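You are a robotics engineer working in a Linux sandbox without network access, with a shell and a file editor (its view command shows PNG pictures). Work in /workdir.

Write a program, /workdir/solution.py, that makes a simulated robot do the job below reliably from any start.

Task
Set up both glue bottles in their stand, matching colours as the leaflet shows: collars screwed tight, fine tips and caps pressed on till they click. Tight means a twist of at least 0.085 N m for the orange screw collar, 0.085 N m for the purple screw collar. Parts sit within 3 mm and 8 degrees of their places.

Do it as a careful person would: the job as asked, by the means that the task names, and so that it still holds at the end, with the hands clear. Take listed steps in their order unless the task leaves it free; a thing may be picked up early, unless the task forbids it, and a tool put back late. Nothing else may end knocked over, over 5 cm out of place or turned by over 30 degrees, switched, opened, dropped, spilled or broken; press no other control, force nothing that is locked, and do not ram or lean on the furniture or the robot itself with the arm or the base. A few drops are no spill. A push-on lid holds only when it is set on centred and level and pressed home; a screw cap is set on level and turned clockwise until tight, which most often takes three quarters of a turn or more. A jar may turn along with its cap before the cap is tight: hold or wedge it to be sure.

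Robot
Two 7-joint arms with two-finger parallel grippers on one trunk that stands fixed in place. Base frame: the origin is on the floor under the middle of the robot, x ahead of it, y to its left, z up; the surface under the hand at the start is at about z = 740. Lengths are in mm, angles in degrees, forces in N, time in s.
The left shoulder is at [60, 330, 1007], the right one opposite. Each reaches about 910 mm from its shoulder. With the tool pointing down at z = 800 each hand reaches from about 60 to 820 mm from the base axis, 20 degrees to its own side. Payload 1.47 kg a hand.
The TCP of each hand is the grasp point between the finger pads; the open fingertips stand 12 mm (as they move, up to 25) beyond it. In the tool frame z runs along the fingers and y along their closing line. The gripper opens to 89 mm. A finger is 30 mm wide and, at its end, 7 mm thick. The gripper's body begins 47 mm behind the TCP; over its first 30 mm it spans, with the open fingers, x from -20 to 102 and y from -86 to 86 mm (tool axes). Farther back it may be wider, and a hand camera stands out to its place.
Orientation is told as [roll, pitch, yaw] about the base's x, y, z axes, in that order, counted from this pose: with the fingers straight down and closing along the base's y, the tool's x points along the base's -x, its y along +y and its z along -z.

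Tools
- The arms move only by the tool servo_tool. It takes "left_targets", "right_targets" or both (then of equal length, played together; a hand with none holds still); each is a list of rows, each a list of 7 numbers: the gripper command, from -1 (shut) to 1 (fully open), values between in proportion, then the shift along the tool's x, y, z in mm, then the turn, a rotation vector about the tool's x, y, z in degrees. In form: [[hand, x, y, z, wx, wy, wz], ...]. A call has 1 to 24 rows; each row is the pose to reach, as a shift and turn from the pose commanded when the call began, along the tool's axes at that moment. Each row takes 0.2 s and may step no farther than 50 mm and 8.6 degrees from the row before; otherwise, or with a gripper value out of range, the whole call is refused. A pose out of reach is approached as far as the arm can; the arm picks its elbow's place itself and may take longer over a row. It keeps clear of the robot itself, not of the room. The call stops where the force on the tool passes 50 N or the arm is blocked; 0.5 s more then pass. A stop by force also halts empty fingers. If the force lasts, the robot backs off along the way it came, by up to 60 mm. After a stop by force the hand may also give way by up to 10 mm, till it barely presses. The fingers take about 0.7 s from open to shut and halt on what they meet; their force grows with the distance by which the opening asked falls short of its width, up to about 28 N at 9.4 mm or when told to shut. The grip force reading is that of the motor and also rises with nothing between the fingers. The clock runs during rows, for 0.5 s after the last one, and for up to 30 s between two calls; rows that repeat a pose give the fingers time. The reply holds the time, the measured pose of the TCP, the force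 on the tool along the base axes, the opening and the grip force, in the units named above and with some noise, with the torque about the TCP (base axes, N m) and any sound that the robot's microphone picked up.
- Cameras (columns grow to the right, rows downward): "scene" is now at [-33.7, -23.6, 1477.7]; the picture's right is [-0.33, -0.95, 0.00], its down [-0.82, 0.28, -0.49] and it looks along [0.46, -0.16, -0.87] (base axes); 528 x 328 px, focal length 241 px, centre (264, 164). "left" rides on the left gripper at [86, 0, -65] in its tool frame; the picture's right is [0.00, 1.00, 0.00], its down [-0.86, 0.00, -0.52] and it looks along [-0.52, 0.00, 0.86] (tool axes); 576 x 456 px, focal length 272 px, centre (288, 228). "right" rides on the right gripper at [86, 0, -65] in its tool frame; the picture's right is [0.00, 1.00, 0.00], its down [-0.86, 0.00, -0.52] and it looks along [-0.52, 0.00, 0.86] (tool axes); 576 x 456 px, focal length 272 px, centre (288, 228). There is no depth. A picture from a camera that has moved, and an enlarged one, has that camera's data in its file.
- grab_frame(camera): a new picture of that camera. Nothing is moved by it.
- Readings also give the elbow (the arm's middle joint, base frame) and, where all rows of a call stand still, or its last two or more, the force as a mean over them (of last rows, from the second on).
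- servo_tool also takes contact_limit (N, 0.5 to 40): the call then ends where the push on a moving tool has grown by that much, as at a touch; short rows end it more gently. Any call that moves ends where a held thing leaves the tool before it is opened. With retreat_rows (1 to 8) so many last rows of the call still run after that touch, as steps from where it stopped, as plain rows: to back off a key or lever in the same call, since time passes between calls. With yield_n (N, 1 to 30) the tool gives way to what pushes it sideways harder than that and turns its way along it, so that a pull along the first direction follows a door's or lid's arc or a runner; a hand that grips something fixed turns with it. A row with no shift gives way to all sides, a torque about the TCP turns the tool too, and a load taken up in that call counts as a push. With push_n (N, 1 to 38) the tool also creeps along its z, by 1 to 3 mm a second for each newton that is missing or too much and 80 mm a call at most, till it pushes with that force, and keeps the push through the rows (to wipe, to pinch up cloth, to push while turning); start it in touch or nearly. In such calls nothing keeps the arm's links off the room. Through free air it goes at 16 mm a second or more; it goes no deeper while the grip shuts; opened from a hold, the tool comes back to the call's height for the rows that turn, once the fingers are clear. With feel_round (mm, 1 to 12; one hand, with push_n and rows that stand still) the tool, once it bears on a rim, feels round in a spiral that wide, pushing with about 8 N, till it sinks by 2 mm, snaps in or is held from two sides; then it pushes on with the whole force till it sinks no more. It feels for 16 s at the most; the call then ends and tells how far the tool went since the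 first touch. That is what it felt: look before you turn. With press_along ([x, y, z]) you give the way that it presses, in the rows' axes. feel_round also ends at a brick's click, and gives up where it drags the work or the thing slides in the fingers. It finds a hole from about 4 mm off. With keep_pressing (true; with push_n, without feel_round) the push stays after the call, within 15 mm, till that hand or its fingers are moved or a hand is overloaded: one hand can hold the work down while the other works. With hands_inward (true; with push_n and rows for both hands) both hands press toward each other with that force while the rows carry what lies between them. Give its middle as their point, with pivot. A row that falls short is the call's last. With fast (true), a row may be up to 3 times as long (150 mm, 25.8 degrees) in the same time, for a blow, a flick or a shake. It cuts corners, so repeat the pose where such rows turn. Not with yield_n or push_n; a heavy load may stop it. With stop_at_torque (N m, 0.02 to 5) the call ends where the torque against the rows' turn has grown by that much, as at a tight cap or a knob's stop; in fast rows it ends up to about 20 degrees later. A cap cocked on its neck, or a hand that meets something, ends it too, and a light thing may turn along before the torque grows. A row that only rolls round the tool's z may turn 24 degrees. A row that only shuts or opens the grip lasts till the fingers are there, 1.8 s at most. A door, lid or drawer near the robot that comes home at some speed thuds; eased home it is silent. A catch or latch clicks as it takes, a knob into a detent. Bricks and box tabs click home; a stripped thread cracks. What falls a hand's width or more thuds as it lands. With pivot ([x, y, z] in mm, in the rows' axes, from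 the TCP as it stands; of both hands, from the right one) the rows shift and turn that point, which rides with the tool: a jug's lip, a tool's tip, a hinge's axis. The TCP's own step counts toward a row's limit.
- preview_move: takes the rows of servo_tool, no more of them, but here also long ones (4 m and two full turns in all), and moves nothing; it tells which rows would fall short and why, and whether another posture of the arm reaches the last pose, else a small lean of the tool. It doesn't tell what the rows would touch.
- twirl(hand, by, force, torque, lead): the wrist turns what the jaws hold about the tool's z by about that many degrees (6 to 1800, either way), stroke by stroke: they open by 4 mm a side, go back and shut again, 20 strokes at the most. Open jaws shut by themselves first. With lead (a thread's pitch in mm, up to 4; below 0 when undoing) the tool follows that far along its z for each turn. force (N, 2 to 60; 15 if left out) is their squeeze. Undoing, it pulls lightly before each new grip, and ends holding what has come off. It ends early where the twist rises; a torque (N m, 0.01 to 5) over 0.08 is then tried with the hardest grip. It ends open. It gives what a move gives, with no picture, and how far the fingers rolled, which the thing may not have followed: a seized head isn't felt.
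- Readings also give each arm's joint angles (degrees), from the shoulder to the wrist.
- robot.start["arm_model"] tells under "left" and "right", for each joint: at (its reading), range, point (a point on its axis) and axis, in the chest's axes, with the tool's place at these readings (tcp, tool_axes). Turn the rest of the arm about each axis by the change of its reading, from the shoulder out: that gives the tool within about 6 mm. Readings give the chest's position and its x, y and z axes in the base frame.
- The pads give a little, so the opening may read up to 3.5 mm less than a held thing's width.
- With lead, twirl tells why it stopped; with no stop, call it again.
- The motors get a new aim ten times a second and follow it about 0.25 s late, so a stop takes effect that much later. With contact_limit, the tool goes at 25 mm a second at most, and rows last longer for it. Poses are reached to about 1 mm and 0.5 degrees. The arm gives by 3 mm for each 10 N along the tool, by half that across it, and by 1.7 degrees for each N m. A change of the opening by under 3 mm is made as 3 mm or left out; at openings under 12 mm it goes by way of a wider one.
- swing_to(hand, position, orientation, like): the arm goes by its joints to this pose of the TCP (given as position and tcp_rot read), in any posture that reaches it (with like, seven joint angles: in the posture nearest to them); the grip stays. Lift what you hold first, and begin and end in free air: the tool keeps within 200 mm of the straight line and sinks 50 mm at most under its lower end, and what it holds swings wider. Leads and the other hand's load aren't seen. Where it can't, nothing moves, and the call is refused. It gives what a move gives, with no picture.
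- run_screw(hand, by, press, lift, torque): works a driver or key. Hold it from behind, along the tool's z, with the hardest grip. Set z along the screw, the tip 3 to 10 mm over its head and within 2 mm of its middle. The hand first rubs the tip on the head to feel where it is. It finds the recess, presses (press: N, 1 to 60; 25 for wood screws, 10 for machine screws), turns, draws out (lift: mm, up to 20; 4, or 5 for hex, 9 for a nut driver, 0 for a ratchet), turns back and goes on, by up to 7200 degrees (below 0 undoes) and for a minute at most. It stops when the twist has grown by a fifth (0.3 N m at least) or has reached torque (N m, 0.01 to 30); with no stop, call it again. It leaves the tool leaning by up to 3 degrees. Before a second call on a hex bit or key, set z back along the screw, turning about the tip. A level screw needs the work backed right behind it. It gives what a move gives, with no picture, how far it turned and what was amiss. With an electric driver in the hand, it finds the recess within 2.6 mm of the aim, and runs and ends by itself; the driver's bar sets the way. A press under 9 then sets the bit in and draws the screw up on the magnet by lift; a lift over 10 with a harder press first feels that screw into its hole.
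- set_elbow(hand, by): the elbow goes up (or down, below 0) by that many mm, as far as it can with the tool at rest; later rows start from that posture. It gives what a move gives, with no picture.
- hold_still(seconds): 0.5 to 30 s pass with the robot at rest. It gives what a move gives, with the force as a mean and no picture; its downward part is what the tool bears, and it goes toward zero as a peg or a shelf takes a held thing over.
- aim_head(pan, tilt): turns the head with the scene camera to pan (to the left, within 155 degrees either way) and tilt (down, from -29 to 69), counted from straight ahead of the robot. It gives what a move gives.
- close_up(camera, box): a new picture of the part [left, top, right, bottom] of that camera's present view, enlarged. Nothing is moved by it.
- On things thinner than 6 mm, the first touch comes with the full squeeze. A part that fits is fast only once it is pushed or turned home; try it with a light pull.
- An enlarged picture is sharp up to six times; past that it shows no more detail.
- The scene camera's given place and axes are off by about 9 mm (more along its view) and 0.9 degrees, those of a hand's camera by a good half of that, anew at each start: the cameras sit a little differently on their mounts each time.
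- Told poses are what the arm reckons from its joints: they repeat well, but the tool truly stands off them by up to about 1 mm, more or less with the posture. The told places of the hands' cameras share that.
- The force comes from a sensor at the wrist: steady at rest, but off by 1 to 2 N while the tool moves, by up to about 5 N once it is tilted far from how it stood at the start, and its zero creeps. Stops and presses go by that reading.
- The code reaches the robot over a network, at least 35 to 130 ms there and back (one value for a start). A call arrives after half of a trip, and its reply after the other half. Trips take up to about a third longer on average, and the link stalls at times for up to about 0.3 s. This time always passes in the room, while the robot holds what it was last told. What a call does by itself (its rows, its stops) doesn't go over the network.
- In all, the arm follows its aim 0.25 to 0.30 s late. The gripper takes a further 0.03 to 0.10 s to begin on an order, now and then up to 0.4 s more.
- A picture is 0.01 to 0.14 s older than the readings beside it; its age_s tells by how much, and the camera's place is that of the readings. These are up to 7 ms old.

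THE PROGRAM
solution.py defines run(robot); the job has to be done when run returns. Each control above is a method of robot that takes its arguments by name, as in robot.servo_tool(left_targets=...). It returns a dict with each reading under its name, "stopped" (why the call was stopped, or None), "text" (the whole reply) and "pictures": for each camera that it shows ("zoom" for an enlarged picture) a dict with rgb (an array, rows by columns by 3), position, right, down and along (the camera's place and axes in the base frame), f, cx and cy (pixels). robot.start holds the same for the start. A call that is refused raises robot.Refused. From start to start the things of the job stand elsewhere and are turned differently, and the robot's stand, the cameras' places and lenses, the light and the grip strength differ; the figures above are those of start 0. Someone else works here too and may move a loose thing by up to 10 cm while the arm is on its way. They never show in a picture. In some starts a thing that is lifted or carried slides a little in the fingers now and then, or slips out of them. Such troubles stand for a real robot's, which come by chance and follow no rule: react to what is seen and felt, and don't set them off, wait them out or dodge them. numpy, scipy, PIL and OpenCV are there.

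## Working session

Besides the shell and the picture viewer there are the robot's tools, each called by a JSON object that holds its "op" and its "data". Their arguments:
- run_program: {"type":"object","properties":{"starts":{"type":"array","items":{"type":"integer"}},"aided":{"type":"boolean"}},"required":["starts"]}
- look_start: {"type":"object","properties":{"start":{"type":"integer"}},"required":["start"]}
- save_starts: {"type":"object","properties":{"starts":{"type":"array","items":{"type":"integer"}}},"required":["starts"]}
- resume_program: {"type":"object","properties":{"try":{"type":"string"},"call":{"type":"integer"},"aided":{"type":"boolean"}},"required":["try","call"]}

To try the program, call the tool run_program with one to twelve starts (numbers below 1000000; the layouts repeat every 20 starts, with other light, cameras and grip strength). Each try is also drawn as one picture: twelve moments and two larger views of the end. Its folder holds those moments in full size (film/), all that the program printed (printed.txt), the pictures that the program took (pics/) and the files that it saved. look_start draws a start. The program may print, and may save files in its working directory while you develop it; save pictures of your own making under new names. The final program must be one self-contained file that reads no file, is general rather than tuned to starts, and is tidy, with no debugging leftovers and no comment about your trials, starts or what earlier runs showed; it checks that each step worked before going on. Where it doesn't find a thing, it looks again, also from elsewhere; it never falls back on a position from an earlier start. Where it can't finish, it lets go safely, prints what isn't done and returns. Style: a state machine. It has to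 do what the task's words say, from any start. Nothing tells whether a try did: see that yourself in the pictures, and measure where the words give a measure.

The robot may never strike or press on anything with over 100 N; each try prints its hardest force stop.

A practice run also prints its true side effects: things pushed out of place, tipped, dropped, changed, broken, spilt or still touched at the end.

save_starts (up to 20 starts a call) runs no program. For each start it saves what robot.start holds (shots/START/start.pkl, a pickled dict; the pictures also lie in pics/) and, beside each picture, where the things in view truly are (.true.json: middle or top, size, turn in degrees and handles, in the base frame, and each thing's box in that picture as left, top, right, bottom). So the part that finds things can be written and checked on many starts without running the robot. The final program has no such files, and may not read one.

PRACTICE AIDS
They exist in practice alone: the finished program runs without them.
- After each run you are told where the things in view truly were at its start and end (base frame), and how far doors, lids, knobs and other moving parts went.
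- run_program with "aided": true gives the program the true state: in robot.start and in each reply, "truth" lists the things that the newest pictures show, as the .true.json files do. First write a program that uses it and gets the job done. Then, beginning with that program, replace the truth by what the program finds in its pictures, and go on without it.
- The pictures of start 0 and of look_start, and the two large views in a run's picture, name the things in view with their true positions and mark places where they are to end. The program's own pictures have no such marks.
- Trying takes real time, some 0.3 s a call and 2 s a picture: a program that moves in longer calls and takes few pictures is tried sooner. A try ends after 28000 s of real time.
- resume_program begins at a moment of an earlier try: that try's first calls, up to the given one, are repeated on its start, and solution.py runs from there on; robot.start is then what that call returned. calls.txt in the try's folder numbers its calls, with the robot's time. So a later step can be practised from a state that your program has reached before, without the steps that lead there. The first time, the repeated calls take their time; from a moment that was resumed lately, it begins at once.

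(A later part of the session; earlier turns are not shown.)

```bash
cd /workdir && cat src/f_scene.py
```

```text
# ------------------------------------------------------------------------------- what is where on the table

FLOOR_GAP = 0.9
TABLE_EDGE = -235.0
BOARD_LOW, BOARD_HIGH, BOARD_TOP = np.array([-165, -290]), np.array([95, 290]), -28.0
STAND_BOXES = Boxes([((-28, -75, BOARD_TOP), (28, 75, 0)), ((-36, -83, BOARD_TOP), (36, 83, -14))])
PEG_BOXES = Boxes([((x - half, y - half, BOARD_TOP), (x + half, y + half, -19))
                   for x, y, half in ((-75, -150, 3), (15, -150, 4.5), (-70, 225, 3), (15, 235, 4.5))])
LEAFLET_BOXES = Boxes([((-150, -240, 0), (3, 240, 310))])
BACKGROUND_BOXES = Boxes([((340, -900, -40), (400, 500, 330))])
MAST_AND_SHOULDERS = Pose(np.zeros(3), np.eye(3)), Boxes([
    ((-70, -45, 700), (45, 45, 1500)), ((-20, 250, 700), (140, 410, 1100)), ((-20, -410, 700), (140, -250, 1100))])
RING = Surface((0, 0.0), (0, 19, 27.5), (0.3, 19, 27.5), (0.3, 0.0))


@dataclass(eq=False)
class Part:
    colour: str
    kind: str
    pose: Pose = None       # None while it is carried or lost
    fitted: bool = False
    tight: bool = False     # it has taken its twist, or its press
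    tries: int = 0

    def __str__(self):
        return f"{self.colour} {self.kind}"

    @property
    def shape(self):
        return SHAPES[self.kind]

    @property
    def middle(self):
        return self.pose(self.shape.paint.middle)

    @property
    def is_lying(self):
        return 15 < self.pose.tilt < 165


class Scene:
    """What is known of the things on the table, and how much room they leave."""

    def __init__(self):
        self.stand = None
        self.leaflet = None
        self.parts = {(colour, kind): Part(colour, kind) for kind in KINDS for colour in COLOURS}

    def placed(self, but=()):
        return [part for part in self.parts.values() if part.pose and part not in but]

    def stack(self, part):
        """The parts that belong under this one, from the bottom up, and itself."""
        return [self.parts[part.colour, kind] for kind in KINDS[:KINDS.index(part.kind) + 1]]

    def socket(self, colour):
        return self.stand @ Pose(SOCKETS[colour], np.eye(3))

    def seat(self, part):
        """Where the part is to end."""
        below = self.socket(part.colour) if part.kind == "bottle" else self.stack(part)[-2].pose
        return Pose(below.advanced(part.shape.seat).p, self.stand.R)

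    def ground(self, points, margin=0.0):
        """The height of table, board or stand under the points, with their edges taken a margin farther out."""
        place = self.stand.inverse(points)[..., :2]
        on_board = ((place > BOARD_LOW - margin) & (place < BOARD_HIGH + margin)).all(axis=-1)
        on_stand = (abs(place) < STAND_BOXES.high[0, :2] + margin).all(axis=-1)
        return self.stand.p[2] + np.select([on_stand, on_board], [0, BOARD_TOP], -STAND_HEIGHT)

    def height(self, points, margin=0.0):
        """How far the lowest of the points is above the ground."""
        return float((points[:, 2] - self.ground(points, margin)).min())

    def clears_ground(self, tool, gap):
        return self.height(tool(gripper_boxes(round(gap)).points), 2) > FLOOR_GAP - 0.1

    def fixtures(self):
        known = [(self.stand, STAND_BOXES), (self.stand, PEG_BOXES), (self.stand, BACKGROUND_BOXES),
                 (self.leaflet, LEAFLET_BOXES)]
        return [(pose, boxes) for pose, boxes in known if pose]

    def blinds(self, but=()):
        """What may hide a part from a camera."""
        return self.fixtures() + [(part.pose, part.shape.body.box) for part in self.placed(but)
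                                  if part.fitted or part.kind == "bottle"]

    def alike(self, colour, but=()):
        """The known surfaces of this colour."""
        return [(RING, self.socket(colour))] + [(part.shape.paint, part.pose) for part in self.placed(but)
                                                if part.colour == colour]

    def room(self, hand, pose, opening=None, but=(), alone=False):
        """How near the hand and its load would come to anything but the ground (and if alone, the other hand)."""
        others = [MAST_AND_SHOULDERS, *self.fixtures(), *([] if alone else hand.other.bodies(hand.other.pose))]
        cloud = np.concatenate([np.zeros((0, 3))] + [part.pose(part.shape.body.points[::7]) for part in self.placed(but)])
        return min(min(boxes.distance(place.inverse(cloud)), *(separation((place, boxes), other) for other in others))
                   for place, boxes in hand.bodies(pose, opening))

    def free_air(self, hand, pose, opening=None, alone=False):
        """The same, and also above every loose part, wherever it may have got to."""
        tallest = max((part.shape.body.top for part in self.parts.values() if not part.fitted and part is not hand.load),
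                      default=0)
        lowest = min(place(boxes.points)[:, 2].min() for place, boxes in hand.bodies(pose, opening))
        return min(lowest - (TABLE + STAND_HEIGHT + BOARD_TOP + tallest), self.room(hand, pose, opening, alone=alone))


# -------------------------------------------------------------------------------------------------- moving

TRAVEL_HEIGHTS = (0, 850, 880, 910, 945, 980, 1020, 1070)
LONGEST_SWING = 80.0
AIR = 12.0


def lifted(pose, height, way):
    return pose.moved(way * max(height - pose.p[2], 0) / way[2])


def passable(scene, hand, low, high, opening):
    """Whether the straight way up from a pose is nowhere tighter than that pose."""
    shares = np.linspace(0, 1, int(np.linalg.norm(high.p - low.p) / 25) + 2)[1:]
    need = min(scene.room(hand, low, opening), AIR) - 2
    return high.p[2] == low.p[2] or all(scene.room(hand, low.moved(share * (high.p - low.p)), opening) > need
                                        for share in shares)


def plan_route(scene, hand, goal, opening=None):
    """Where to rise to, where to swing to and with which joint angles, so that the goal lies straight ahead; or None."""
    here, arm = hand.pose, hand.arm
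    if arm.solve(goal) is None:
        return None
    for height, upright in itertools.product(TRAVEL_HEIGHTS, (False, True)):
        start, end = (lifted(pose, height, UP if upright else -pose.axis) for pose in (here, goal))
        first, last = arm.solve(start, hand.joints), arm.solve(end)
        if first is None or last is None or min(scene.free_air(hand, pose, opening) for pose in (start, end)) < AIR:
            continue
        sweep = abs(last - first).sum()
        shares = np.linspace(0, 1, int(sweep / 15) + 3)[1:-1]
        margins = AIR + np.sin(np.pi * shares) * min(sweep / 8, 22)
        path = (arm.forward(first + share * (last - first))[0].moved(-hand.offset) for share in shares)
        if (all(scene.free_air(hand, pose, opening) > margin for pose, margin in zip(path, margins))
                and passable(scene, hand, here, start, opening) and passable(scene, hand, goal, end, opening)):
            return start, end, last
    return None


def travel(scene, hand, goal):
    """Rise, swing and descend.  The swing is made in short pieces, which keep to the planned way."""
    route = plan_route(scene, hand, goal)
    if route is None:
        raise Trouble(f"the {hand.name} hand finds no clear way")
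    start, end, last = route
    stopped = start.p[2] > hand.pose.p[2] + 1 and hand.line(start)
    for joints in np.linspace(hand.joints, last, int(np.linalg.norm(last - hand.joints) / LONGEST_SWING) + 2)[1:-1]:
        stopped = stopped or hand.swing(hand.arm.forward(joints)[0].moved(-hand.offset), joints)
    stopped = stopped or hand.swing(end, last)
    stopped = stopped or (end.p[2] > goal.p[2] + 1 and hand.line(goal))
    if hand.has_dropped:
        raise Trouble(f"the {hand.load} slipped out")
    if stopped or np.linalg.norm(hand.pose.p - goal.p) > 8:
        raise Trouble(f"the {hand.name} hand was stopped on its way")


def travel_to_any(scene, hand, goals):
    """Go to the first of the goals that has a clear way; tells whether one had."""
    for goal in goals:
        start = hand.pose
        try:
            travel(scene, hand, goal)
            return True
        except Trouble:
            stuck = np.linalg.norm(hand.step_to(start)) > 1 and scene.free_air(hand, hand.pose) < AIR / 2
            if stuck or hand.has_dropped:
                raise
    return False


def back_out(scene, hand):
    """Take a short step to where there is most room."""
    steps = [hand.pose.moved(30 * unit(way[::-1])) for way in itertools.product((1, 0, -1), repeat=3)]
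    hand.line(max((pose for pose in steps if hand.arm.solve(pose, hand.joints) is not None),
                  key=lambda pose: scene.free_air(hand, pose), default=hand.pose))


def park(scene, hand):
    place = Pose(np.array([290.0, 560.0 * hand.side, 1020.0]), tool_down(0))
    if np.linalg.norm(hand.step_to(place)) > 20 and not travel_to_any(scene, hand, [place]):
        back_out(scene, hand)
        travel(scene, hand, place)


# ------------------------------------------------------------------------------------------------- looking

def aim(point, camera_heading, elevation, distance):
    """The tool's pose that has the point in the middle of its camera's view."""
    camera = Pose(np.zeros(3), tool_down(camera_heading, CAMERA_DIP - elevation)) @ CAMERA
    return Pose(point - distance * camera.axis, camera.R) @ CAMERA.inverse


def look(hand, point=None, radius=None):
    """The whole view of the hand's camera, or an enlarged one round a point."""
    if point is None:
        return View(hand, hand.link("grab_frame", camera=hand.name)["pictures"][hand.name])
    lens = hand.link.robot.start["pictures"][hand.name]
    size = np.array(np.shape(lens["rgb"])[1::-1])
    seen = (hand.pose @ hand.mount).inverse(point)
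    half = size * np.clip(lens["f"] * radius / seen[2] / size[1], 1 / 12, 1 / 2)
    middle = np.clip(lens["f"] * seen[:2] / seen[2] + [lens["cx"], lens["cy"]], half, size - half)
    box = np.round(np.r_[middle - half, middle + half]).astype(int).tolist()
    return View(hand, hand.link("close_up", camera=hand.name, box=box)["pictures"]["zoom"])


def viewpoints(scene, hand, points, places, but=()):
    """Poses for the places (heading, elevation, distance), in their order but those that show the points best first."""
    bodies = scene.blinds(but) + hand.other.bodies(hand.other.pose)[:1]
    middle = (points.min(axis=0) + points.max(axis=0)) / 2
    poses = [aim(middle, *place) for place in places]
    shares = [in_sight((pose @ hand.mount).p, points, bodies).mean() for pose in poses]
    for index in np.argsort(np.linspace(0, 0.25, len(poses)) - shares):
        if shares[index] > 0.2 and scene.free_air(hand, poses[index]) > AIR + 3:
            yield poses[index]


def look_twice(scene, hand, points, radius, places, but=()):
    """Two enlarged views of the points from different sides."""
    park(scene, hand.other)
    if hand.opening < FULL_OPENING:
        hand.grip(FULL_OPENING)
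    views = []
    for _ in range(2):
        goals = (pose for pose in viewpoints(scene, hand, points, places, but)
                 if all(50 < abs(wrap(heading(pose.R[:, 1]) - heading(view.tool.R[:, 1]))) < 125 for view in views))
        if not travel_to_any(scene, hand, goals):
            raise Trouble(f"the {hand.name} hand finds no place to look from")
        views.append(look(hand, (points.min(axis=0) + points.max(axis=0)) / 2, radius))
    return views


# --------------------------------------------------------------------------------------------------- grips

LEDGES = (9.0, 1.0, 14.0)   # heights to stay above: the board's edge or a peg, bare ground, the foot of the stand


@dataclass(frozen=True)
class Grip:
    """A way to take a part: its pose in the tool's frame, its width between the pads and the opening before."""
    hold: Pose
    width: float
    opening: float


def pinch(shape, hold):
    """The width of a part between the pads, and the length of its axis along which they bear on it."""
    heights = np.arange(0.25, shape.body.top, 0.5)
    widths, axis = shape.body.widths(heights, hold.R[1]), hold(np.outer(heights, UP))
    bite = PAD_SETBACK + 0.1 * widths.max() * abs(hold.axis[0])
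    between = (abs(axis[:, 0]) < FINGER_HALF_WIDTH) & (axis[:, 2] < finger_reach(widths.max()) - bite) & (widths > 8)
    width = widths[between].max(initial=0)
    return width, (between & (widths > width - 1.2)).sum() / 2


def end_pose(shape, pose, closing, depth):
    """The tool along the axis of a part, its fingertips at this height of it."""
    reach = finger_reach(shape.body.widths(depth + 1, closing @ pose.R))
    return Pose(pose.advanced(depth + reach).p, axes(-pose.axis, closing))


def end_poses(part):
    """Poses of the tool along the axis of a standing part, each with a cost."""
    shape, pose = part.shape, part.pose
    for spin, extra, aside in itertools.product(range(0, 360, 15 if shape.round else 90), (0, 3, 6), (0, 7, -7)):
        tool = end_pose(shape, pose, pose.R @ level(spin), shape.end_depth + extra)
        yield tool.moved(aside * tool.R[:, 0]), extra + 2 * abs(aside) + (not shape.round) * 6 * abs(level(spin)[1])


def side_poses(scene, part):
    """Poses of the tool across a part, as deep as the ground lets them, each with a cost: least at its mouth end."""
    shape, pose = part.shape, part.pose
    across = heading(pose.axis) + 90
    for angle in range(0, 360, 180 if part.is_lying else 30):
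        for lean, extra, bite in itertools.product((0, 12, -12, 25, -25, 45, -45), (0, -1.5, 2, 8, 18, 28, 38), (12, 4)):
            rotation = axes(-UP, level(across + angle)) @ turn(0, lean, 0)
            along = pose.axis @ rotation
            width = shape.body.widths(shape.side_edge, rotation[:, 1] @ pose.R)
            corner = np.array([np.sign(along[0]) * FINGER_HALF_WIDTH, 0, finger_reach(width) - bite])
            tool = Pose(pose.advanced(shape.side_edge + extra).p - rotation @ corner, rotation)
            rise = max(FLOOR_GAP - scene.height(tool(gripper_boxes(round(width)).points), 2), 0)
            if abs(along[0]) > 0.55:
                yield tool.moved(rise * UP), (10 + abs(lean) / 5 + 15 * abs(along[2]) + abs(extra) + 4 * (along[0] > 0)
                                              + 2 * max(5 - bite + rise, 0))


def takeover(shape, hold, gap):
    """The grips along its axis that another hand can get on a held part, the best first."""
    giver = Pose(np.zeros(3), np.eye(3)), gripper_boxes(round(gap))
    closings = [level(90), level(-90)] if shape.round else [hold.R @ level(spin) for spin in (0, 180, 90, 270)]
    for extra, closing in itertools.product(np.arange(0.5, 9, 1.0), closings):
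        tool = end_pose(shape, hold, closing, shape.end_depth + extra)
        width, length = pinch(shape, tool.inverse @ hold)
        if length >= 2.5 and all(separation(giver, (tool, gripper_boxes(round(each)))) > 2.8 for each in (width, width + 14)):
            yield Grip(tool.inverse @ hold, width, width + 14)


def tool_over(seat, shape, hold, camera_heading, height=0.0):
    """The tool's pose that holds a part upright at a height over its seat, with the camera toward a heading."""
    across = tool_down(camera_heading) @ hold.R[:, 1]
    if not shape.round:
        across = np.copysign(1, across @ seat.R[:, 1]) * seat.R[:, 1]
    return Pose(seat.p + height * UP, axes(UP, across)) @ hold.inverse


def plan_pick(scene, hands, part, onward=True):
    """The hand and the grip with which to take a part, or None; onward: so that it can go on to its seat.

    The more often the part has been tried, the more freely the choice strays from the cheapest grip.
    """
    shape, options, chance = part.shape, [], np.random.default_rng(part.tries)
    poses = [*end_poses(part)] if part.pose.tilt < 40 else []
    for (tool, cost), spare in itertools.product(poses + [*side_poses(scene, part)], (14, 8)):
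        hold = tool.inverse @ part.pose
        width, length = pinch(shape, hold)
        grip = Grip(hold, width, width + spare)
        if length >= 4 and all(scene.clears_ground(tool, gap) for gap in (width, grip.opening)):
            cost += (14 - spare) / 2 + chance.uniform(0, 1.5 * max(part.tries - 3, 0))
            options += [(cost + hand_cost(scene, hand, part, tool), hand, grip) for hand in hands]
    options.sort(key=lambda option: option[0])
    for least_room, (_, hand, grip) in itertools.product((8, 3), options):
        if (not onward or goes_on(scene, hand, part, grip)) and accessible(scene, hand, part, grip, least_room):
            return hand, grip
    return None


def before(part, grip):
    """The pose of the tool just short of a grip, from which it takes a last look."""
    standoff = finger_reach(grip.opening) - grip.hold(part.shape.body.points)[:, 2].min() + 20
    return (part.pose @ grip.hold.inverse).advanced(-standoff)


def accessible(scene, hand, part, grip, least_room):
    tool = part.pose @ grip.hold.inverse
    return (all(scene.room(hand, tool.advanced(-back), grip.opening, [part]) > least_room for back in (0, 25))
            and all(hand.arm.solve(tool.moved(rise * UP)) is not None for rise in (0, 45, 130))
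            and plan_route(scene, hand, before(part, grip), grip.opening) is not None)


def straddles(scene, part, way):
    """Loose grips from above with a finger before and behind a part, as low as table, board, pegs or stand let them."""
    points = part.pose(part.shape.body.points)
    ahead, across = points @ way, np.cross(UP, way)
    middle = part.middle + way * ((ahead.min() + ahead.max()) / 2 - part.middle @ way)
    for rise, spare, aside, angle in itertools.product(LEDGES, (10, 5), (0, 10, -10, 16, -16), (90, -90)):
        opening = np.ptp(ahead) + spare
        height = points[:, 2].min() + rise + FLOOR_GAP
        tool = Pose(np.r_[(middle + aside * across)[:2], height + finger_reach(opening)], tool_down(heading(way) + angle))
        between = (abs(tool.inverse(points)[:, 0]) < FINGER_HALF_WIDTH - 2) & (points[:, 2] > height + 1)
        if (opening < FULL_OPENING and between.any() and np.ptp(ahead[between]) > 0.7 * np.ptp(ahead)
                and scene.clears_ground(tool, opening)):
            yield Grip(tool.inverse @ part.pose, np.ptp(ahead), opening)


def plan_rake(scene, hands, part, onward):
    """For a part that lies too near something to be taken: a hand, a loose grip round it, and a way to draw it free."""
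    pose, points = part.pose, part.pose(part.shape.body.points[::3])
    start = heading(pose.axis if part.is_lying else pose.R[:, 0] if part.kind == "bottle" else scene.stand.R[:, 0])
    bodies = scene.fixtures() + [(other.pose, other.shape.body.box) for other in scene.placed([part])]
    for distance, angle in itertools.product((15, 9, 28, 50, 80), (90, -90, 0, 180)):
        way = level(start + angle)
        swept = np.concatenate([points + step * way + UP for step in np.arange(4, distance + 5, 4)])
        if (scene.height(swept) < 0 or scene.stand.inverse(swept)[:, 0].min() < TABLE_EDGE + 12
                or any(boxes.distance(place.inverse(swept)) == 0 for place, boxes in bodies)):
            continue
        part.pose = pose.moved(distance * way)
        freed = plan_pick(scene, hands, part, onward)
        part.pose = pose
        for grip, hand in itertools.product(straddles(scene, part, way), (freed[0], freed[0].other)) if freed else ():
            tool, shift = pose @ grip.hold.inverse, (distance + (grip.opening - grip.width) / 2) * way
            if accessible(scene, hand, part, grip, FLOOR_GAP / 3) and all(
                    scene.room(hand, tool.moved(share * shift), grip.opening, [part]) > FLOOR_GAP / 3
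                    for share in (0.25, 0.5, 0.75, 1)):
                return hand, grip, shift
    return None


def along_fingers(hold):
    return hold.axis[2] < -0.75


def hand_cost(scene, hand, part, tool):
    """Long reaches to the part and to its seat count against a hand, and so does a wrist turned far round."""
    fitter = hand if along_fingers(tool.inverse @ part.pose) else hand.other
    stretches = np.array([hand.arm.stretch(tool.p), fitter.arm.stretch(scene.seat(part).p)])
    wrist = abs(wrap(heading(tool.R[:, 0]) - hand.arm.bearing(tool.p)))
    return (np.maximum(stretches - 520, 0) ** 2).sum() / 2500 + stretches[0] / 200 + (wrist / 110) ** 2


def goes_on(scene, hand, part, grip):
    """Whether the hand can fit a part so held, or hand it to the other for that."""
    if not along_fingers(grip.hold):
        hand, grip = hand.other, next(takeover(part.shape, grip.hold, grip.width), None)
    return grip is not None and hand.arm.solve(tool_over(scene.seat(part), part.shape, grip.hold, 0, 60)) is not None


def offers(scene, giver):
    """Poses in which the giver can hold its load out over the board, each with the other hand's grip on it."""
    shape, taker = giver.load.shape, giver.other
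    for grip in itertools.islice(takeover(shape, giver.hold, giver.gap), 4):
        relative = giver.hold @ grip.hold.inverse
        between = axes(relative.axis + UP, relative.axis - UP)
        for yaw, height, ahead in itertools.product((0, 25, -25), (95, 125, 160), (-125, -150, -95)):
            rotation = axes(-UP, level(90 * giver.side + yaw)) @ between.T
            place = np.array([scene.stand.p[0] + ahead, 0, scene.stand.p[2] + height])
            pose = Pose(place - rotation @ giver.hold.p, rotation)
            taking = [(pose @ relative).advanced(-back) for back in (0, 70)]
            if (min(scene.free_air(giver, pose), scene.free_air(taker, taking[0], grip.opening, alone=True)) > AIR + 3
                    and all(taker.arm.solve(each) is not None for each in taking)):
                yield pose


def resting_places(scene, hand):
    """Poses of the tool that rest its load on the board, standing or lying as it is held, the roomiest first."""
    shape, options = hand.load.shape, []
    for x, y, angle in itertools.product((-115, -85), range(-240, 241, 40), (90 * hand.side, 0)):
        held = tool_down(angle) @ hand.hold.R
        axis = UP if along_fingers(hand.hold) else level(heading(held[:, 2]))
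        across = held[:, 1] if along_fingers(hand.hold) or not shape.round else np.cross(UP, axis)
        pose = Pose(scene.stand([x, y, 0]), axes(axis, across)).advanced(-shape.body.middle[2])
        if shape.round:
            pose = Pose(pose.p, turn(*unit(np.cross(held[:, 2], axis)) * angle_between(held[:, 2], axis)) @ held)
        tool = pose @ hand.hold.inverse
        drop = min(scene.height(pose(shape.body.points)), scene.height(tool(gripper_boxes(round(hand.gap)).points)))
        tool = tool.moved(-drop * UP)
        options.append((abs(tool.p[1]) / 30 - scene.room(hand, tool, hand.gap + 14), len(options), tool))
    return [tool for *_, tool in sorted(options) if hand.arm.solve(tool) is not None]
```

```bash
cd /workdir && cat src/h_job.py
```

```text
# ------------------------------------------------------------------------------------------------ handling

LIGHT_PUSH, FIRM_PUSH = 4.0, 39.0
TIGHT_TWIST = 0.14
THREAD_PITCH = 1.75
SOCKET_PLAY = 12.0


def centred(hold):
    """A part's pose in the tool's frame once the pads have centred it and squared its axis."""
    axis = hold.axis * (1, 0, 1)
    squaring = turn(*np.degrees(np.cross(hold.axis, unit(axis))))
    return Pose(hold.p * (1, 0, 1), squaring @ hold.R)


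def reach_in(hand, goal):
    """Go gently to the goal; a touch just short of it is the ground."""
    if hand.line(goal, pace=4, contact_limit=4):
        short = np.linalg.norm(goal.p - hand.pose.p)
        hand.line(hand.pose.advanced(-1))
        if short > 3.5:
            raise Trouble(f"the {hand.name} fingers touched something")


def shut_on(hand, width):
    """Shut the fingers; tells whether they hold something this wide."""
    hand.grip(0)
    return -2.5 < hand.gap - width < 1.5


def release(hand):
    hand.grip(hand.gap + 14)
    if hand.load:
        hand.load.pose, hand.load = hand.pose @ hand.hold, None
    hand.line(hand.pose.advanced(-75))


def bear(hand, goal, down, loaded):
    """One step along the upright through the goal.  A load bends the arm outward, which is made up for."""
    pose = hand.pose
    shift = 0.85 * (goal.p - pose.p) * (1, 1, 0) - down * (UP + 0.22 * loaded * level(hand.arm.bearing(goal.p)))
    return hand.servo([np.r_[shift @ pose.R, 0.5 * turn_of(pose.R.T @ goal.R)]] * 2)


def press(hand, goal, force, overrun, keep=1.5):
    """Bear down till a click, a force or an overrun of the goal, then ease off to a small push.

    Tells whether it clicked, and how far above the goal the tool came to rest.
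    """
    zero, clicks = hand.push, hand.link.clicks
    for _ in range(50):
        if hand.link.clicks > clicks or hand.push - zero > force or hand.pose.p[2] < goal.p[2] - overrun:
            break
        bear(hand, goal, 2.5, hand.push - zero > 2)
    height = hand.pose.p[2] - goal.p[2]
    for _ in range(20):
        if hand.push - zero < keep:
            break
        bear(hand, goal, -np.clip((hand.push - zero - keep) / 2, 0.8, 5), True)
    return hand.link.clicks > clicks, height


def roll(hand, angle, pace, lead=0.0, axis=UP, **options):
    """Turn clockwise about an axis of the tool and follow a thread; tells whether something stopped it."""
    count = int(np.ceil(abs(angle) / pace))
    rows = [np.r_[axis * lead / 360, axis] * angle * (index + 1) / count for index in range(count)]
    return bool(rows and hand.servo(rows, **options)["stopped"])


# --------------------------------------------------------------------------------------- the state machine

class State(Enum):
    SURVEY = auto()
    CHOOSE = auto()
    FIND = auto()
    PICK = auto()
    RAKE = auto()
    HAND_OVER = auto()
    LAY_DOWN = auto()
    ALIGN = auto()
    STAND_IN = auto()
    START_THREAD = auto()
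    SCREW = auto()
    PRESS = auto()
    CHECK = auto()
    REGRIP = auto()
    SQUARE = auto()
    RECOVER = auto()
    FINISH = auto()


class Job:
    """Each state is the method of its name, which returns the next state; FINISH is the last."""

    MOST_TRIES = 14
    MOST_TROUBLES = 40

    def __init__(self, robot):
        link = Link(robot)
        self.hands = left, right = Hand(link, "left"), Hand(link, "right")
        left.other, right.other = right, left
        self.scene = Scene()
        self.surveys = 0
        self.reviewed = False
        self.part = None    # the part that is being worked on
        self.hand = None    # the hand that works on it
        self.raking = None  # the plan to rake it free

    def run(self):
        state, troubles = State.SURVEY, 0
        while state is not State.FINISH:
            try:
                state = getattr(self, state.name.lower())()
            except (Trouble, ValueError, cv2.error) as trouble:
                print(f"{state.name}: {trouble}")
                troubles += 1
                state = State.RECOVER if troubles < self.MOST_TROUBLES else State.FINISH
        self.finish()

    def park_both(self):
        with suppress(Trouble):
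            park(self.scene, self.hands[0])
        for hand in self.hands[::-1]:
            park(self.scene, hand)

    def goal(self, height, camera_heading=None):
        """The pose of the working hand that has its load at this height over its seat."""
        if camera_heading is None:
            camera_heading = heading(self.hand.pose.R[:, 1]) + 90
        return tool_over(self.scene.seat(self.part), self.part.shape, self.hand.hold, camera_heading, height)

    def reach_for(self, part, hand, grip):
        """Bring the open fingers round a part, after a last look from just before it."""
        self.hand = hand
        hand.grip(grip.opening)
        travel(self.scene, hand, before(part, grip))
        view = look(hand, part.middle, 0.6 * part.shape.body.top + 12)
        seen = best_fit(self.scene, part, [view], [part.pose], shift=(4, 4, 0.3), tilt=(1, 1, 6))
        shift = seen.pose(part.shape.paint.middle) - part.middle
        if seen.support < 0.45 or np.linalg.norm(shift) > 4:
            raise Trouble(f"the {part} is not where it was")
        part.pose = part.pose.turned(UP * turn_of(seen.pose.R @ part.pose.R.T), part.middle).moved(shift * (1, 1, 0))
        hand.settle(before(part, grip).advanced(15))
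        reach_in(hand, part.pose @ grip.hold.inverse)

    def grasp(self, part, choice):
        if choice is None:
            raise Trouble(f"no grip fits the {part} where it is")
        hand, grip = choice
        self.reach_for(part, hand, grip)
        hand.hold = centred(hand.pose.inverse @ part.pose)
        if not shut_on(hand, grip.width):
            raise Trouble(f"the fingers did not get the {part}")

    def survey(self):
        """Find the stand, the leaflet and the loose parts; each new survey looks from other places."""
        done, self.surveys = self.surveys, self.surveys + 1
        if done == len(SURVEY_PLACES):
            return State.FINISH
        self.park_both()
        wide = survey(self.scene, self.hands, SURVEY_PLACES[done])
        locate_fixtures(self.scene, self.hands, wide, farther=30 * done)
        search(self.scene, self.hands, wide)
        return State.CHOOSE

    def choose(self):
        """Go on with the first part that is not yet fitted; at the end look at both bottles once more."""
        scene = self.scene
        left = [part for part in scene.parts.values()
                if not part.fitted and all(each.tries < self.MOST_TRIES for each in scene.stack(part))]
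        if not left and not self.reviewed:
            self.reviewed = True
            for part in scene.placed([self.part]):
                part.fitted &= part.kind != "cap"
            return State.CHOOSE
        if not left:
            return State.FINISH
        self.part = part = left[0]
        part.tries += 1
        on_stack = part.pose is None or np.linalg.norm((part.pose.p - scene.seat(part).p)[:2]) < 12
        return State.CHECK if on_stack else State.FIND

    def find(self):
        """Look closely at the part where it was last seen; if it is not there, search from more and more places."""
        scene, part = self.scene, self.part
        for places in (None, *SURVEY_PLACES):
            if places:
                search(scene, self.hands, survey(scene, self.hands, places))
            if part.pose:
                study(scene, self.hands, part.middle, 75 if part.kind == "bottle" else 60)
            if part.pose:
                return State.PICK
        part.tries += self.MOST_TRIES // 2
        raise Trouble(f"the {part} is nowhere to be seen")

    def pick(self):
        """Take the part in a grip that leads on to its seat; failing that, rake it free or lay it somewhere better."""
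        scene, part = self.scene, self.part
        self.park_both()
        for onward in (True, False):
            choice = plan_pick(scene, self.hands, part, onward)
            self.raking = None if choice else plan_rake(scene, self.hands, part, onward)
            if self.raking:
                return State.RAKE
            if choice:
                break
        self.grasp(part, choice)
        hand = self.hand
        hand.load, part.pose, part.tight = part, None, False
        if hand.line(hand.pose.moved(45 * UP), pace=15) or hand.has_dropped:
            raise Trouble(f"the {part} did not come along")
        if not onward:
            return State.LAY_DOWN
        return State.ALIGN if along_fingers(hand.hold) else State.HAND_OVER

    def rake(self):
        """Draw the part out of its corner between the open fingers, which also keep it from rolling away."""
        hand, grip, shift = self.raking
        self.reach_for(self.part, hand, grip)
        hand.line(hand.pose.moved(shift), pace=2, contact_limit=10)
        hand.line(hand.pose.moved(-0.1 * shift), pace=1)
        hand.line(hand.pose.advanced(-60))
        self.part.pose = self.part.pose.moved(0.8 * shift)
        return State.CHOOSE

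    def hand_over(self):
        """The other hand takes the part along its axis, so that its mouth points away from the fingers."""
        scene, part, giver, taker = self.scene, self.part, self.hand, self.hand.other

        def plan(suits):
            for grip in takeover(part.shape, giver.hold, giver.gap):
                goal = giver.pose @ giver.hold @ grip.hold.inverse
                if suits(goal):
                    return grip, goal
            raise Trouble(f"the {part} cannot be handed over as it is held")

        if not travel_to_any(scene, giver, offers(scene, giver)):
            raise Trouble(f"there is no room to hand the {part} over")
        grip, goal = plan(lambda pose: taker.arm.solve(pose) is not None)
        standoff = part.shape.body.top - part.shape.end_depth + 20
        taker.grip(grip.opening)
        travel(scene, taker, goal.advanced(-standoff))
        middle = (giver.pose @ giver.hold)(part.shape.paint.middle)
        measure_hold(scene, giver, [look(hand, middle, 0.5 * part.shape.body.top + 12) for hand in (giver, taker)])
        grip, goal = plan(lambda pose: np.linalg.norm(taker.step_to(pose)[3:]) < 50)
        taker.line(goal.advanced(-standoff))
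        taker.settle(goal.advanced(15 - standoff))
        reach_in(taker, goal)
        for _ in range(2):
            hold = centred(taker.pose.inverse @ giver.pose @ giver.hold)
            if shut_on(taker, grip.width):
                break
            taker.grip(grip.opening)
            taker.line(taker.pose.advanced(-2))
        else:
            raise Trouble(f"the {taker.name} fingers did not get the {part}")
        giver.grip(giver.gap + 14)
        giver.load, taker.load, taker.hold, self.hand = None, part, hold, taker
        giver.line(giver.pose.advanced(-45).moved(15 * taker.pose.axis))
        return State.ALIGN

    def lay_down(self):
        """Rest the part on the board, to take it again in a better grip."""
        scene, hand = self.scene, self.hand
        park(scene, hand.other)
        if not travel_to_any(scene, hand, [tool.moved(30 * UP) for tool in resting_places(scene, hand)]):
            raise Trouble(f"there is no room to lay the {self.part} down")
        hand.line(hand.pose.moved(-40 * UP), pace=4, contact_limit=3)
        release(hand)
        return State.CHOOSE

    def align(self):
        """Hold the part over its seat and let both cameras bring it into line."""
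        scene, part, hand, observer = self.scene, self.part, self.hand, self.hand.other
        shape, below = part.shape, scene.stack(part)[-2:-1]
        park(scene, observer)
        headings = (0, -30 * hand.side, 30 * hand.side) if shape.round else (90 * hand.side, -90 * hand.side, 0)
        if not travel_to_any(scene, hand, [self.goal(shape.entry + 16, angle) for angle in headings]):
            raise Trouble(f"the {part} cannot be brought to its seat")
        points = np.concatenate([(hand.pose @ hand.hold)(shape.paint.points[::9]),
                                 *(each.pose(each.shape.paint.points[::9]) for each in below)])
        points = points[points[:, 2] > scene.stand.p[2] + 5]
        own = heading(hand.pose.R[:, 0])
        places = sorted(itertools.product(observer.side * np.arange(30, 181, 15), (14, 24), (200, 230, 270)),
                        key=lambda place: place[2] / 100 + place[1] / 15 + 2 * abs(level(place[0] - own)[0]))
        across = [place for place in places if abs(level(place[0] - own)[1]) > 0.6]
        observer.grip(45)
        if not any(travel_to_any(scene, observer, viewpoints(scene, observer, points, each, below))
                   for each in (across, places)):
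            raise Trouble(f"the {observer.name} hand finds no place to look from")
        middle, radius = (points.min(axis=0) + points.max(axis=0)) / 2 - 5 * UP, np.ptp(points[:, 2]) / 2 + 14
        for _ in range(5):
            views = [look(each, middle, radius) for each in (hand, observer)]
            measure_hold(scene, hand, views)
            for each in below:
                if not measure_fitted(scene, each, views, [(shape.paint, hand.pose @ hand.hold)]):
                    each.fitted = False
                    raise Trouble(f"the {each} is not in its place")
            if angle_between(hand.hold.axis, -UP) > shape.most_skew:
                raise Trouble(f"the {part} sits askew in the fingers")
            goal = self.goal(shape.entry + 5)
            way = hand.step_to(goal)
            if np.linalg.norm(way[:3]) < 1.2 and np.linalg.norm(way[3:]) < 1.5:
                back_out(scene, observer)
                return {"bottle": State.STAND_IN, "collar": State.START_THREAD}.get(part.kind, State.PRESS)
            hand.line(goal)
            hand.settle(goal)
        raise Trouble(f"the {part} does not come into line")

    def stand_in(self):
        """Lower the bottle to the floor of its socket."""
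        _, height = press(self.hand, self.goal(0), LIGHT_PUSH + 2, 8)
        if height > 3:
            raise Trouble(f"the {self.part} does not go into its socket")
        self.part.tight = True
        release(self.hand)
        return State.CHOOSE

    def start_thread(self):
        """Set the collar on the neck and give it a first turn about its own axis before the fingers let go."""
        hand, part = self.hand, self.part
        park(self.scene, hand.other)
        hand.settle(self.goal(part.shape.entry + 3))
        _, height = press(hand, self.goal(0), LIGHT_PUSH - 1, 0, keep=5)
        if hand.has_dropped or abs(height - part.shape.entry) > 5:
            raise Trouble(f"the {part} did not come to rest on the neck")
        angle = min(wrap(heading(hand.pose.R[:, 0]) - hand.arm.bearing(hand.pose.p)) + 140, 150)
        about = dict(axis=-hand.hold.axis, pivot=hand.hold.p.tolist())
        start = hand.pose
        if roll(hand, angle, 8, THREAD_PITCH, stop_at_torque=0.06, **about):
            roll(hand, -abs(turn_of(start.R.T @ hand.pose.R)[2]) - 10, 8, THREAD_PITCH, **about)
            raise Trouble(f"the {part} does not take the thread")
        part.pose, hand.load = hand.pose @ hand.hold, None
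        return State.SCREW

    def screw(self):
        """Turn the collar stroke by stroke till the wrist feels it tight, then turn the bottle back square."""
        scene, hand, part = self.scene, self.hand, self.part
        width, centre = hand.gap, scene.seat(part).advanced(part.shape.end_depth + 1 + finger_reach(hand.gap)).p
        bearing = hand.arm.bearing(centre)
        for _ in range(16):
            hand.grip(width + 12)
            now = heading(hand.pose.R[:, 1]) + 90
            hand.line(Pose(centre, tool_down(now)))
            roll(hand, wrap(now - bearing) - 140, 22)
            hand.settle(Pose(centre, tool_down(bearing + 140)))
            zero = hand.twist
            if not shut_on(hand, width):
                raise Trouble(f"the {part} is not on the neck")
            if roll(hand, 260, 13, THREAD_PITCH, stop_at_torque=0.06):
                for _ in range(10):
                    roll(hand, 4, 4)
                    if hand.twist - zero > TIGHT_TWIST:
                        part.tight = True
                        roll(hand, -SOCKET_PLAY, 4, stop_at_torque=TIGHT_TWIST + 0.03)
                        part.pose = scene.seat(part)
                        release(hand)
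                        return State.CHOOSE
        raise Trouble(f"the {part} does not come tight")

    def press(self):
        """Press a tip or cap on till it clicks; a cap that slides in the fingers is pressed from above."""
        hand, part = self.hand, self.part
        clicked, height = press(hand, self.goal(0), FIRM_PUSH, 7)
        if not clicked and height > 3.5:
            raise Trouble(f"the {part} does not go on")
        release(hand)
        part.pose, part.tight = self.scene.seat(part), True
        if not clicked and part.kind == "cap":
            hand.grip(0)
            top = Pose(part.pose.advanced(part.shape.body.top + finger_reach(0)).p, tool_down(0))
            hand.line(top.advanced(-12))
            press(hand, top, FIRM_PUSH, 4)
            release(hand)
        return State.CHOOSE

    def check(self):
        """Look at the bottle from two sides: is the part on it, home and upright, and the bottle square?"""
        scene, part = self.scene, self.part
        shape, stack, socket = part.shape, scene.stack(part), scene.socket(part.colour)
        hand = nearer(self.hands, socket.p - scene.stand.p)
        top = scene.seat(part).p[2] + shape.body.top + shape.entry / 2 - socket.p[2]
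        points = np.array([socket.p + 12 * level(angle) + height * UP
                           for angle in range(0, 360, 90) for height in np.linspace(5, top, 6)])
        places = [(angle * hand.side, elevation, distance) for elevation, distance in ((20, 230), (30, 260))
                  for angle in (50, 130, 35, 115, 65, 145, 90, 15)]
        views = look_twice(scene, hand, points, top / 2 + 14, places, stack)
        part.pose = None
        for each in stack[:-1]:
            measure_fitted(scene, each, views, [(shape.paint, scene.seat(part))])
        seat = scene.seat(part)
        guesses = [seat.advanced(height).turned(lean, seat.advanced(height).p) for height in np.arange(0, shape.entry + 2, 4)
                   for lean in ((0, 0, 0), (15, 0, 0), (-15, 0, 0), (0, 15, 0), (0, -15, 0))]
        sighting = best_fit(scene, part, views, guesses, shift=5, tilt=10)
        off = seat.inverse(sighting.pose.p)
        if sighting.support < 0.5 or np.linalg.norm(off[:2]) > 12:
            return State.FIND
        part.pose = sighting.pose
        in_line = np.linalg.norm(off[:2]) < (3.5 if part.kind == "bottle" else 2) and part.pose.tilt < 6
        if in_line and abs(off[2]) < shape.home and (part.tight or part.kind == "bottle"):
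            shift, twist = self.play()
            untidy = abs(twist) > 4 or (part.kind == "cap" and np.linalg.norm(shift) > 1.6)
            if untidy and len(stack) > 1 and part.tries < self.MOST_TRIES - 4:
                return State.SQUARE
            part.fitted = True
            print(f"the {part} is in its place")
            return State.CHOOSE
        if in_line and part.kind != "bottle":
            return State.REGRIP
        return State.SQUARE if part.tight and part.kind != "bottle" else State.PICK

    def play(self):
        """The level shift and the turn that would bring the bottle to the middle of its socket."""
        bottle, socket = self.scene.stack(self.part)[0].pose, self.scene.socket(self.part.colour)
        return (socket.p - bottle.p) * (1, 1, 0), wrap(heading(socket.R[:, 1]) - heading(bottle.R[:, 1]), 180)

    def regrip(self):
        """Take hold again of a part that is on but not home."""
        self.park_both()
        self.grasp(self.part, plan_pick(self.scene, self.hands, self.part))
        return State.SCREW if self.part.kind == "collar" else State.PRESS

    def square(self):
        """Set the bottle square and centred in its socket, holding it by its tight collar."""
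        collar = self.scene.parts[self.part.colour, "collar"]
        self.park_both()
        self.grasp(collar, plan_pick(self.scene, self.hands, collar))
        (shift, twist), pose = self.play(), self.hand.pose
        self.hand.settle(pose.turned(twist * UP, pose.p).moved(shift))
        release(self.hand)
        return State.CHOOSE

    def recover(self):
        """Draw both hands back, the empty one first; a part that is still held is laid down."""
        for hand in sorted(self.hands, key=lambda each: each.load is not None):
            if hand.has_dropped:
                hand.load = None
            if not hand.load and hand.opening == 0:
                hand.grip(hand.gap + 14)
            if self.scene.free_air(hand, hand.pose) < AIR:
                hand.line(hand.pose.advanced(-70))
        if self.scene.leaflet is None:
            return State.SURVEY
        return State.LAY_DOWN if self.hand and self.hand.load else State.CHOOSE

    def finish(self):
        """Let go of what is held, clear the hands and tell what is not done."""
        for hand in self.hands:
            with suppress(Trouble):
                if hand.load:
                    hand.line(hand.pose.moved((TABLE - hand.pose.p[2]) * UP), pace=5, contact_limit=4)
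                    release(hand)
        with suppress(Trouble):
            self.park_both()
        undone = [str(part) for part in self.scene.parts.values() if not part.fitted]
        print("not done: " + ", ".join(undone) if undone else "both glue bottles are set up")


def run(robot):
    Job(robot).run()
```

```bash
cd /workdir && cat src/a_base.py
```

```text
"""Set up two glue bottles: stand them in their sockets, screw the collars tight, press tips and caps on.

Lengths are in mm, angles in degrees, forces in N and torques in N m.  A part's frame has its origin in
the middle of its mouth (a bottle's: of its base) and its z along its axis, upward once it is fitted.
"""
import itertools
import re
from contextlib import suppress
from dataclasses import dataclass, replace
from enum import Enum, auto
from functools import cached_property, lru_cache

import cv2
import numpy as np
from scipy.linalg import block_diag
from scipy.optimize import least_squares
from scipy.spatial.transform import Rotation

UP = np.array([0.0, 0.0, 1.0])
TABLE = 740.0
COLOURS = ("orange", "purple")
KINDS = ("bottle", "collar", "tip", "cap")


class Trouble(Exception):
    """A step did not work; the state machine recovers and tries it again."""


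# ---------------------------------------------------------------------------------------------- geometry

def turn(*vector):
    """The rotation matrix of a rotation vector."""
    return cv2.Rodrigues(np.radians(np.array(vector, float)))[0]


def turn_of(matrix):
    """The rotation vector of a rotation matrix."""
    return Rotation.from_matrix(matrix).as_rotvec(degrees=True)


def unit(vector):
    vector = np.asarray(vector, float)
    return vector / np.maximum(np.linalg.norm(vector, axis=-1, keepdims=True), 1e-9)


def wrap(angle, period=360.0):
    return (angle + period / 2) % period - period / 2


def heading(vector):
    return np.degrees(np.arctan2(vector[1], vector[0]))


def level(angle):
    """The level unit vector with this heading."""
    return np.array([np.cos(np.radians(angle)), np.sin(np.radians(angle)), 0.0])


def angle_between(a, b):
    return np.degrees(np.arccos(np.clip(unit(a) @ unit(b), -1, 1)))


def axes(z, y):
    """A rotation matrix with this z axis and its y axis as near to y as can be."""
    z = unit(z)
    x = unit(np.cross(y, z))
    return np.column_stack([x, np.cross(z, x), z])


def tool_down(camera_heading, lean=0.0):
    """Fingers down, the camera toward this heading; a lean above 0 swings the fingers away from that side."""
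    return axes(-UP, level(camera_heading - 90)) @ turn(0, -lean, 0)


@dataclass(frozen=True)
class Pose:
    p: np.ndarray
    R: np.ndarray

    def __call__(self, points):
        return np.asarray(points, float) @ self.R.T + self.p

    def __matmul__(self, other):
        return Pose(self(other.p), self.R @ other.R)

    @property
    def inverse(self):
        return Pose(-self.R.T @ self.p, self.R.T)

    @property
    def axis(self):
        return self.R[:, 2]

    @property
    def tilt(self):
        return angle_between(self.axis, UP)

    def moved(self, shift):
        return Pose(self.p + shift, self.R)

    def advanced(self, distance):
        return self.moved(distance * self.axis)

    def turned(self, vector, about):
        rotation = turn(*vector)
        return Pose(about + rotation @ (self.p - about), rotation @ self.R)


class Boxes:
    """Boxes along the axes of one frame, each given as its lowest and its highest corner."""

    def __init__(self, corners):
        self.low, self.high = np.sort(np.array(corners, float), axis=1).transpose(1, 0, 2)

    def distance(self, points, limit=40.0):
        """How near the nearest of the points comes to a box, up to a limit."""
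        near = ((points > self.low.min(axis=0) - limit) & (points < self.high.max(axis=0) + limit)).all(axis=1)
        outside = np.maximum(np.maximum(self.low - points[near, None], points[near, None] - self.high), 0)
        return float(np.sqrt(np.einsum("ijk,ijk->ij", outside, outside).min(initial=limit ** 2)))

    def cut(self, eye, points):
        """Which of the lines from the eye to these points pass through a box."""
        way = (points - eye)[:, None]
        way = np.where(abs(way) < 1e-9, 1e-9, way)
        a, b = (self.low - eye) / way, (self.high - eye) / way
        enter, leave = np.minimum(a, b).max(axis=2), np.maximum(a, b).min(axis=2)
        return ((enter < leave) & (enter < 1) & (leave > 0)).any(axis=1)

    @cached_property
    def points(self):
        """Points along the edges of the boxes."""
        edges = [np.linspace(corner, np.where(np.arange(3) == along, high, corner), int((high - low)[along] / 12) + 2)
                 for low, high in zip(self.low, self.high) for corner in itertools.product(*zip(low, high))
                 for along in range(3) if corner[along] == low[along]]
        return np.unique(np.concatenate(edges), axis=0)


def separation(first, second):
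    """The distance between two bodies, each a pose with its boxes."""
    relative = first[0].inverse @ second[0]
    return min(first[1].distance(relative(second[1].points)), second[1].distance(relative.inverse(first[1].points)))


def in_sight(eye, points, bodies):
    """Which of the points none of the bodies hides from the eye."""
    hidden = np.zeros(len(points), bool)
    for pose, boxes in bodies:
        hidden |= boxes.cut(pose.inverse(eye), pose.inverse(points))
    return ~hidden


# ------------------------------------------------------------------------------------------ the grippers

TOOL_ZERO = np.diag([-1.0, 1.0, -1.0])
CAMERA = Pose(np.array([86.3, 0.0, -65.2]), axes([-0.5173, 0, 0.8558], [-0.8558, 0, -0.5173]))
CAMERA_DIP = 58.85
FULL_OPENING = 89.0
FINGER_HALF_WIDTH = 15.5
PAD_SETBACK = 1.5


def finger_reach(gap):
    """How far the fingertips stand beyond the TCP."""
    return float(np.interp(gap, [25, 40, 60, 89], [25, 24, 21, 12]))


@lru_cache(None)
def gripper_boxes(gap, fingers_only=False):
    inner, end, wide = gap / 2, finger_reach(gap), FINGER_HALF_WIDTH
    links = np.interp(gap, [0, 28, 56, 89], [52, 65, 77, 87])
    finger = [((-wide, inner, end - 47), (wide, inner + 7, end)),
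              ((-10, inner + 7, end - 47), (10, inner + 14, end - 10))]
    body = [((-22, -52, -80), (22, 52, -47)), ((-56, -52, -190), (40, 52, -80))]
    if not fingers_only:
        finger += [((-14, inner, -80), (14, (inner + 14 + links) / 2, end - 42)),
                   ((-9, inner, -90), (9, links, end - 56))]
        body += [((40, -20, -125), (113, 20, -60)), ((-45, -45, -330), (45, 45, -190))]
    return Boxes(finger + [np.multiply(box, (1, -1, 1)) for box in finger] + body)


class Arm:
    """The joints of one arm."""

    def __init__(self, model, chest):
        self.home = np.array(model["at"], float)
        self.limits = np.array(model["range"], float)
        self.limits[[3, 5], 0] = 20, 0      # elbow and wrist stay bent the same way
        self.points = chest(model["point"])
        self.axes = unit(np.array(model["axis"]) @ chest.R.T)
        self.tool = chest @ Pose(np.array(model["tcp"], float), np.array(model["tool_axes"], float).T)

    def forward(self, joints):
        """The tool's pose, and where each joint's axis lies."""
        p, R, points, directions = np.zeros(3), np.eye(3), [], []
        for point, axis, change in zip(self.points, self.axes, joints - self.home):
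            points.append(p + R @ point)
            directions.append(R @ axis)
            R = R @ turn(*axis * change)
            p = points[-1] - R @ point
        return Pose(p, R) @ self.tool, np.array(points), np.array(directions)

    def stretch(self, point):
        return float(np.linalg.norm((point - self.points[0])[:2]))

    def bearing(self, point):
        return heading(point - self.points[0])

    def solve(self, goal, near=None):
        """Joint angles that reach the pose, or None: near given ones, else with the elbow up and clear of all limits."""
        free, margins = [0, 1, 3, 4, 5, 6], np.array([12, 12, 12, 6, 12, 12, 12]) * (near is None)
        if near is None:
            near = np.array([self.bearing(goal.p) * np.sign(self.axes[0, 2]), 0, 0, 115, 0, 65, 0])
            pose, _, directions = self.forward(near)
            near[6] = wrap(heading(goal.R[:, 1]) - heading(pose.R[:, 1])) * np.sign(directions[6, 2])
        joints = np.array(near, float)
        for _ in range(30):
            pose, points, directions = self.forward(joints)
            error = np.r_[goal.p - pose.p, 200 * np.radians(turn_of(goal.R @ pose.R.T))]
            if np.linalg.norm(error) < 0.3:
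                joints = wrap(joints)
                inside = (joints > self.limits[:, 0] + margins) & (joints < self.limits[:, 1] - margins)
                return joints if inside.all() else None
            jacobian = np.c_[np.cross(directions, pose.p - points), 200 * directions].T[:, free]
            step = np.degrees(np.linalg.solve(jacobian.T @ jacobian + 25 * np.eye(6), jacobian.T @ error))
            joints[free] += step * min(1, 20 / abs(step).max())
        return None


class Link:
    """Calls to the robot, its latest readings and the clicks that it has heard."""

    def __init__(self, robot):
        self.robot = robot
        self.readings = dict(robot.start)
        self.clicks = 0

    def __call__(self, control, **arguments):
        try:
            reply = getattr(self.robot, control)(**arguments)
        except self.robot.Refused as refusal:
            raise Trouble(f"{control} was refused: {refusal}") from refusal
        self.readings.update(reply)
        self.clicks += re.search(r"heard:.*(snap|click)", reply["text"]) is not None
        return reply


class Hand:
    """One arm with its gripper and camera.  Poses are in the frame that both hands share."""

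    def __init__(self, link, name):
        start = link.readings
        chest = Pose(np.array(start["chest position"], float), np.array(start["chest axes"], float).T)
        self.link, self.name, self.side = link, name, 1 if name == "left" else -1
        self.arm = Arm(start["arm_model"][name], chest)
        self.mount = CAMERA
        self.offset = np.zeros(3)
        self.wood_tint = 0.3
        self.opening = self.gap
        self.other = None
        self.load = None    # the part that it carries
        self.hold = None    # that part's pose in the tool's frame

    def reading(self, name):
        return np.array(self.link.readings[f"{self.name}_{name}"], float)

    @property
    def pose(self):
        rotation = Rotation.from_euler("xyz", self.reading("tcp_rot"), degrees=True).as_matrix()
        return Pose(self.reading("position") - self.offset, rotation @ TOOL_ZERO)

    @property
    def gap(self):
        return float(self.reading("finger_gap"))

    @property
    def has_dropped(self):
        return self.load is not None and self.gap < 3

    @property
    def joints(self):
        return self.reading("joint angles")

    @property
    def push(self):
        return float(self.reading("ft_force")[2])

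    @property
    def twist(self):
        return float(self.reading("torque")[2])

    def bodies(self, pose, opening=None):
        """The gripper and its load with the tool at this pose."""
        gripper = pose, gripper_boxes(round(opening or self.gap))
        return [gripper, (pose @ self.hold, self.load.shape.body.box)] if self.load else [gripper]

    def servo(self, rows, **options):
        """Run rows of shift and turn along the tool's axes."""
        command = float(np.clip(2 * self.opening / FULL_OPENING - 1, -1, 1))
        targets = [[command, *map(float, row)] for row in rows]
        return self.link("servo_tool", **{f"{self.name}_targets": targets}, **options)

    def grip(self, opening):
        self.opening = opening
        return self.servo([np.zeros(6)])

    def step_to(self, goal):
        """The row that leads from the present pose to the goal."""
        relative = self.pose.inverse @ goal
        return np.r_[relative.p, turn_of(relative.R)]

    def line(self, goal, pace=35.0, **options):
        """Go straight to the goal by at most pace a row; tells whether something stopped the move."""
        while True:
            way = self.step_to(goal)
            count = int(max(np.ceil(np.linalg.norm(way[:3]) / pace), np.ceil(np.linalg.norm(way[3:]) / 8), 1))
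            reply = self.servo([way * (i + 1) / count for i in range(min(count, 24))], **options)
            if reply["stopped"] or count <= 24:
                return bool(reply["stopped"])
            if np.linalg.norm(self.step_to(goal)) > 0.95 * np.linalg.norm(way):
                raise Trouble(f"the {self.name} arm does not get on")

    def settle(self, goal, within=0.4):
        """Land exactly on the goal: a small hop gets the joints over their friction."""
        for _ in range(4):
            way = self.step_to(goal)
            if np.linalg.norm(way[:2]) < within and abs(way[2]) < 2 * within and np.linalg.norm(way[3:]) < 0.8:
                break
            self.servo([way - [0, 0, 3, 0, 0, 0], way])

    def swing(self, goal, joints):
        """Go to the goal by the joints; tells whether something stopped the move."""
        orientation = Rotation.from_matrix(goal.R @ TOOL_ZERO).as_euler("xyz", degrees=True)
        return bool(self.link("swing_to", hand=self.name, position=(goal.p + self.offset).tolist(),
                              orientation=orientation.tolist(), like=joints.tolist())["stopped"])
```

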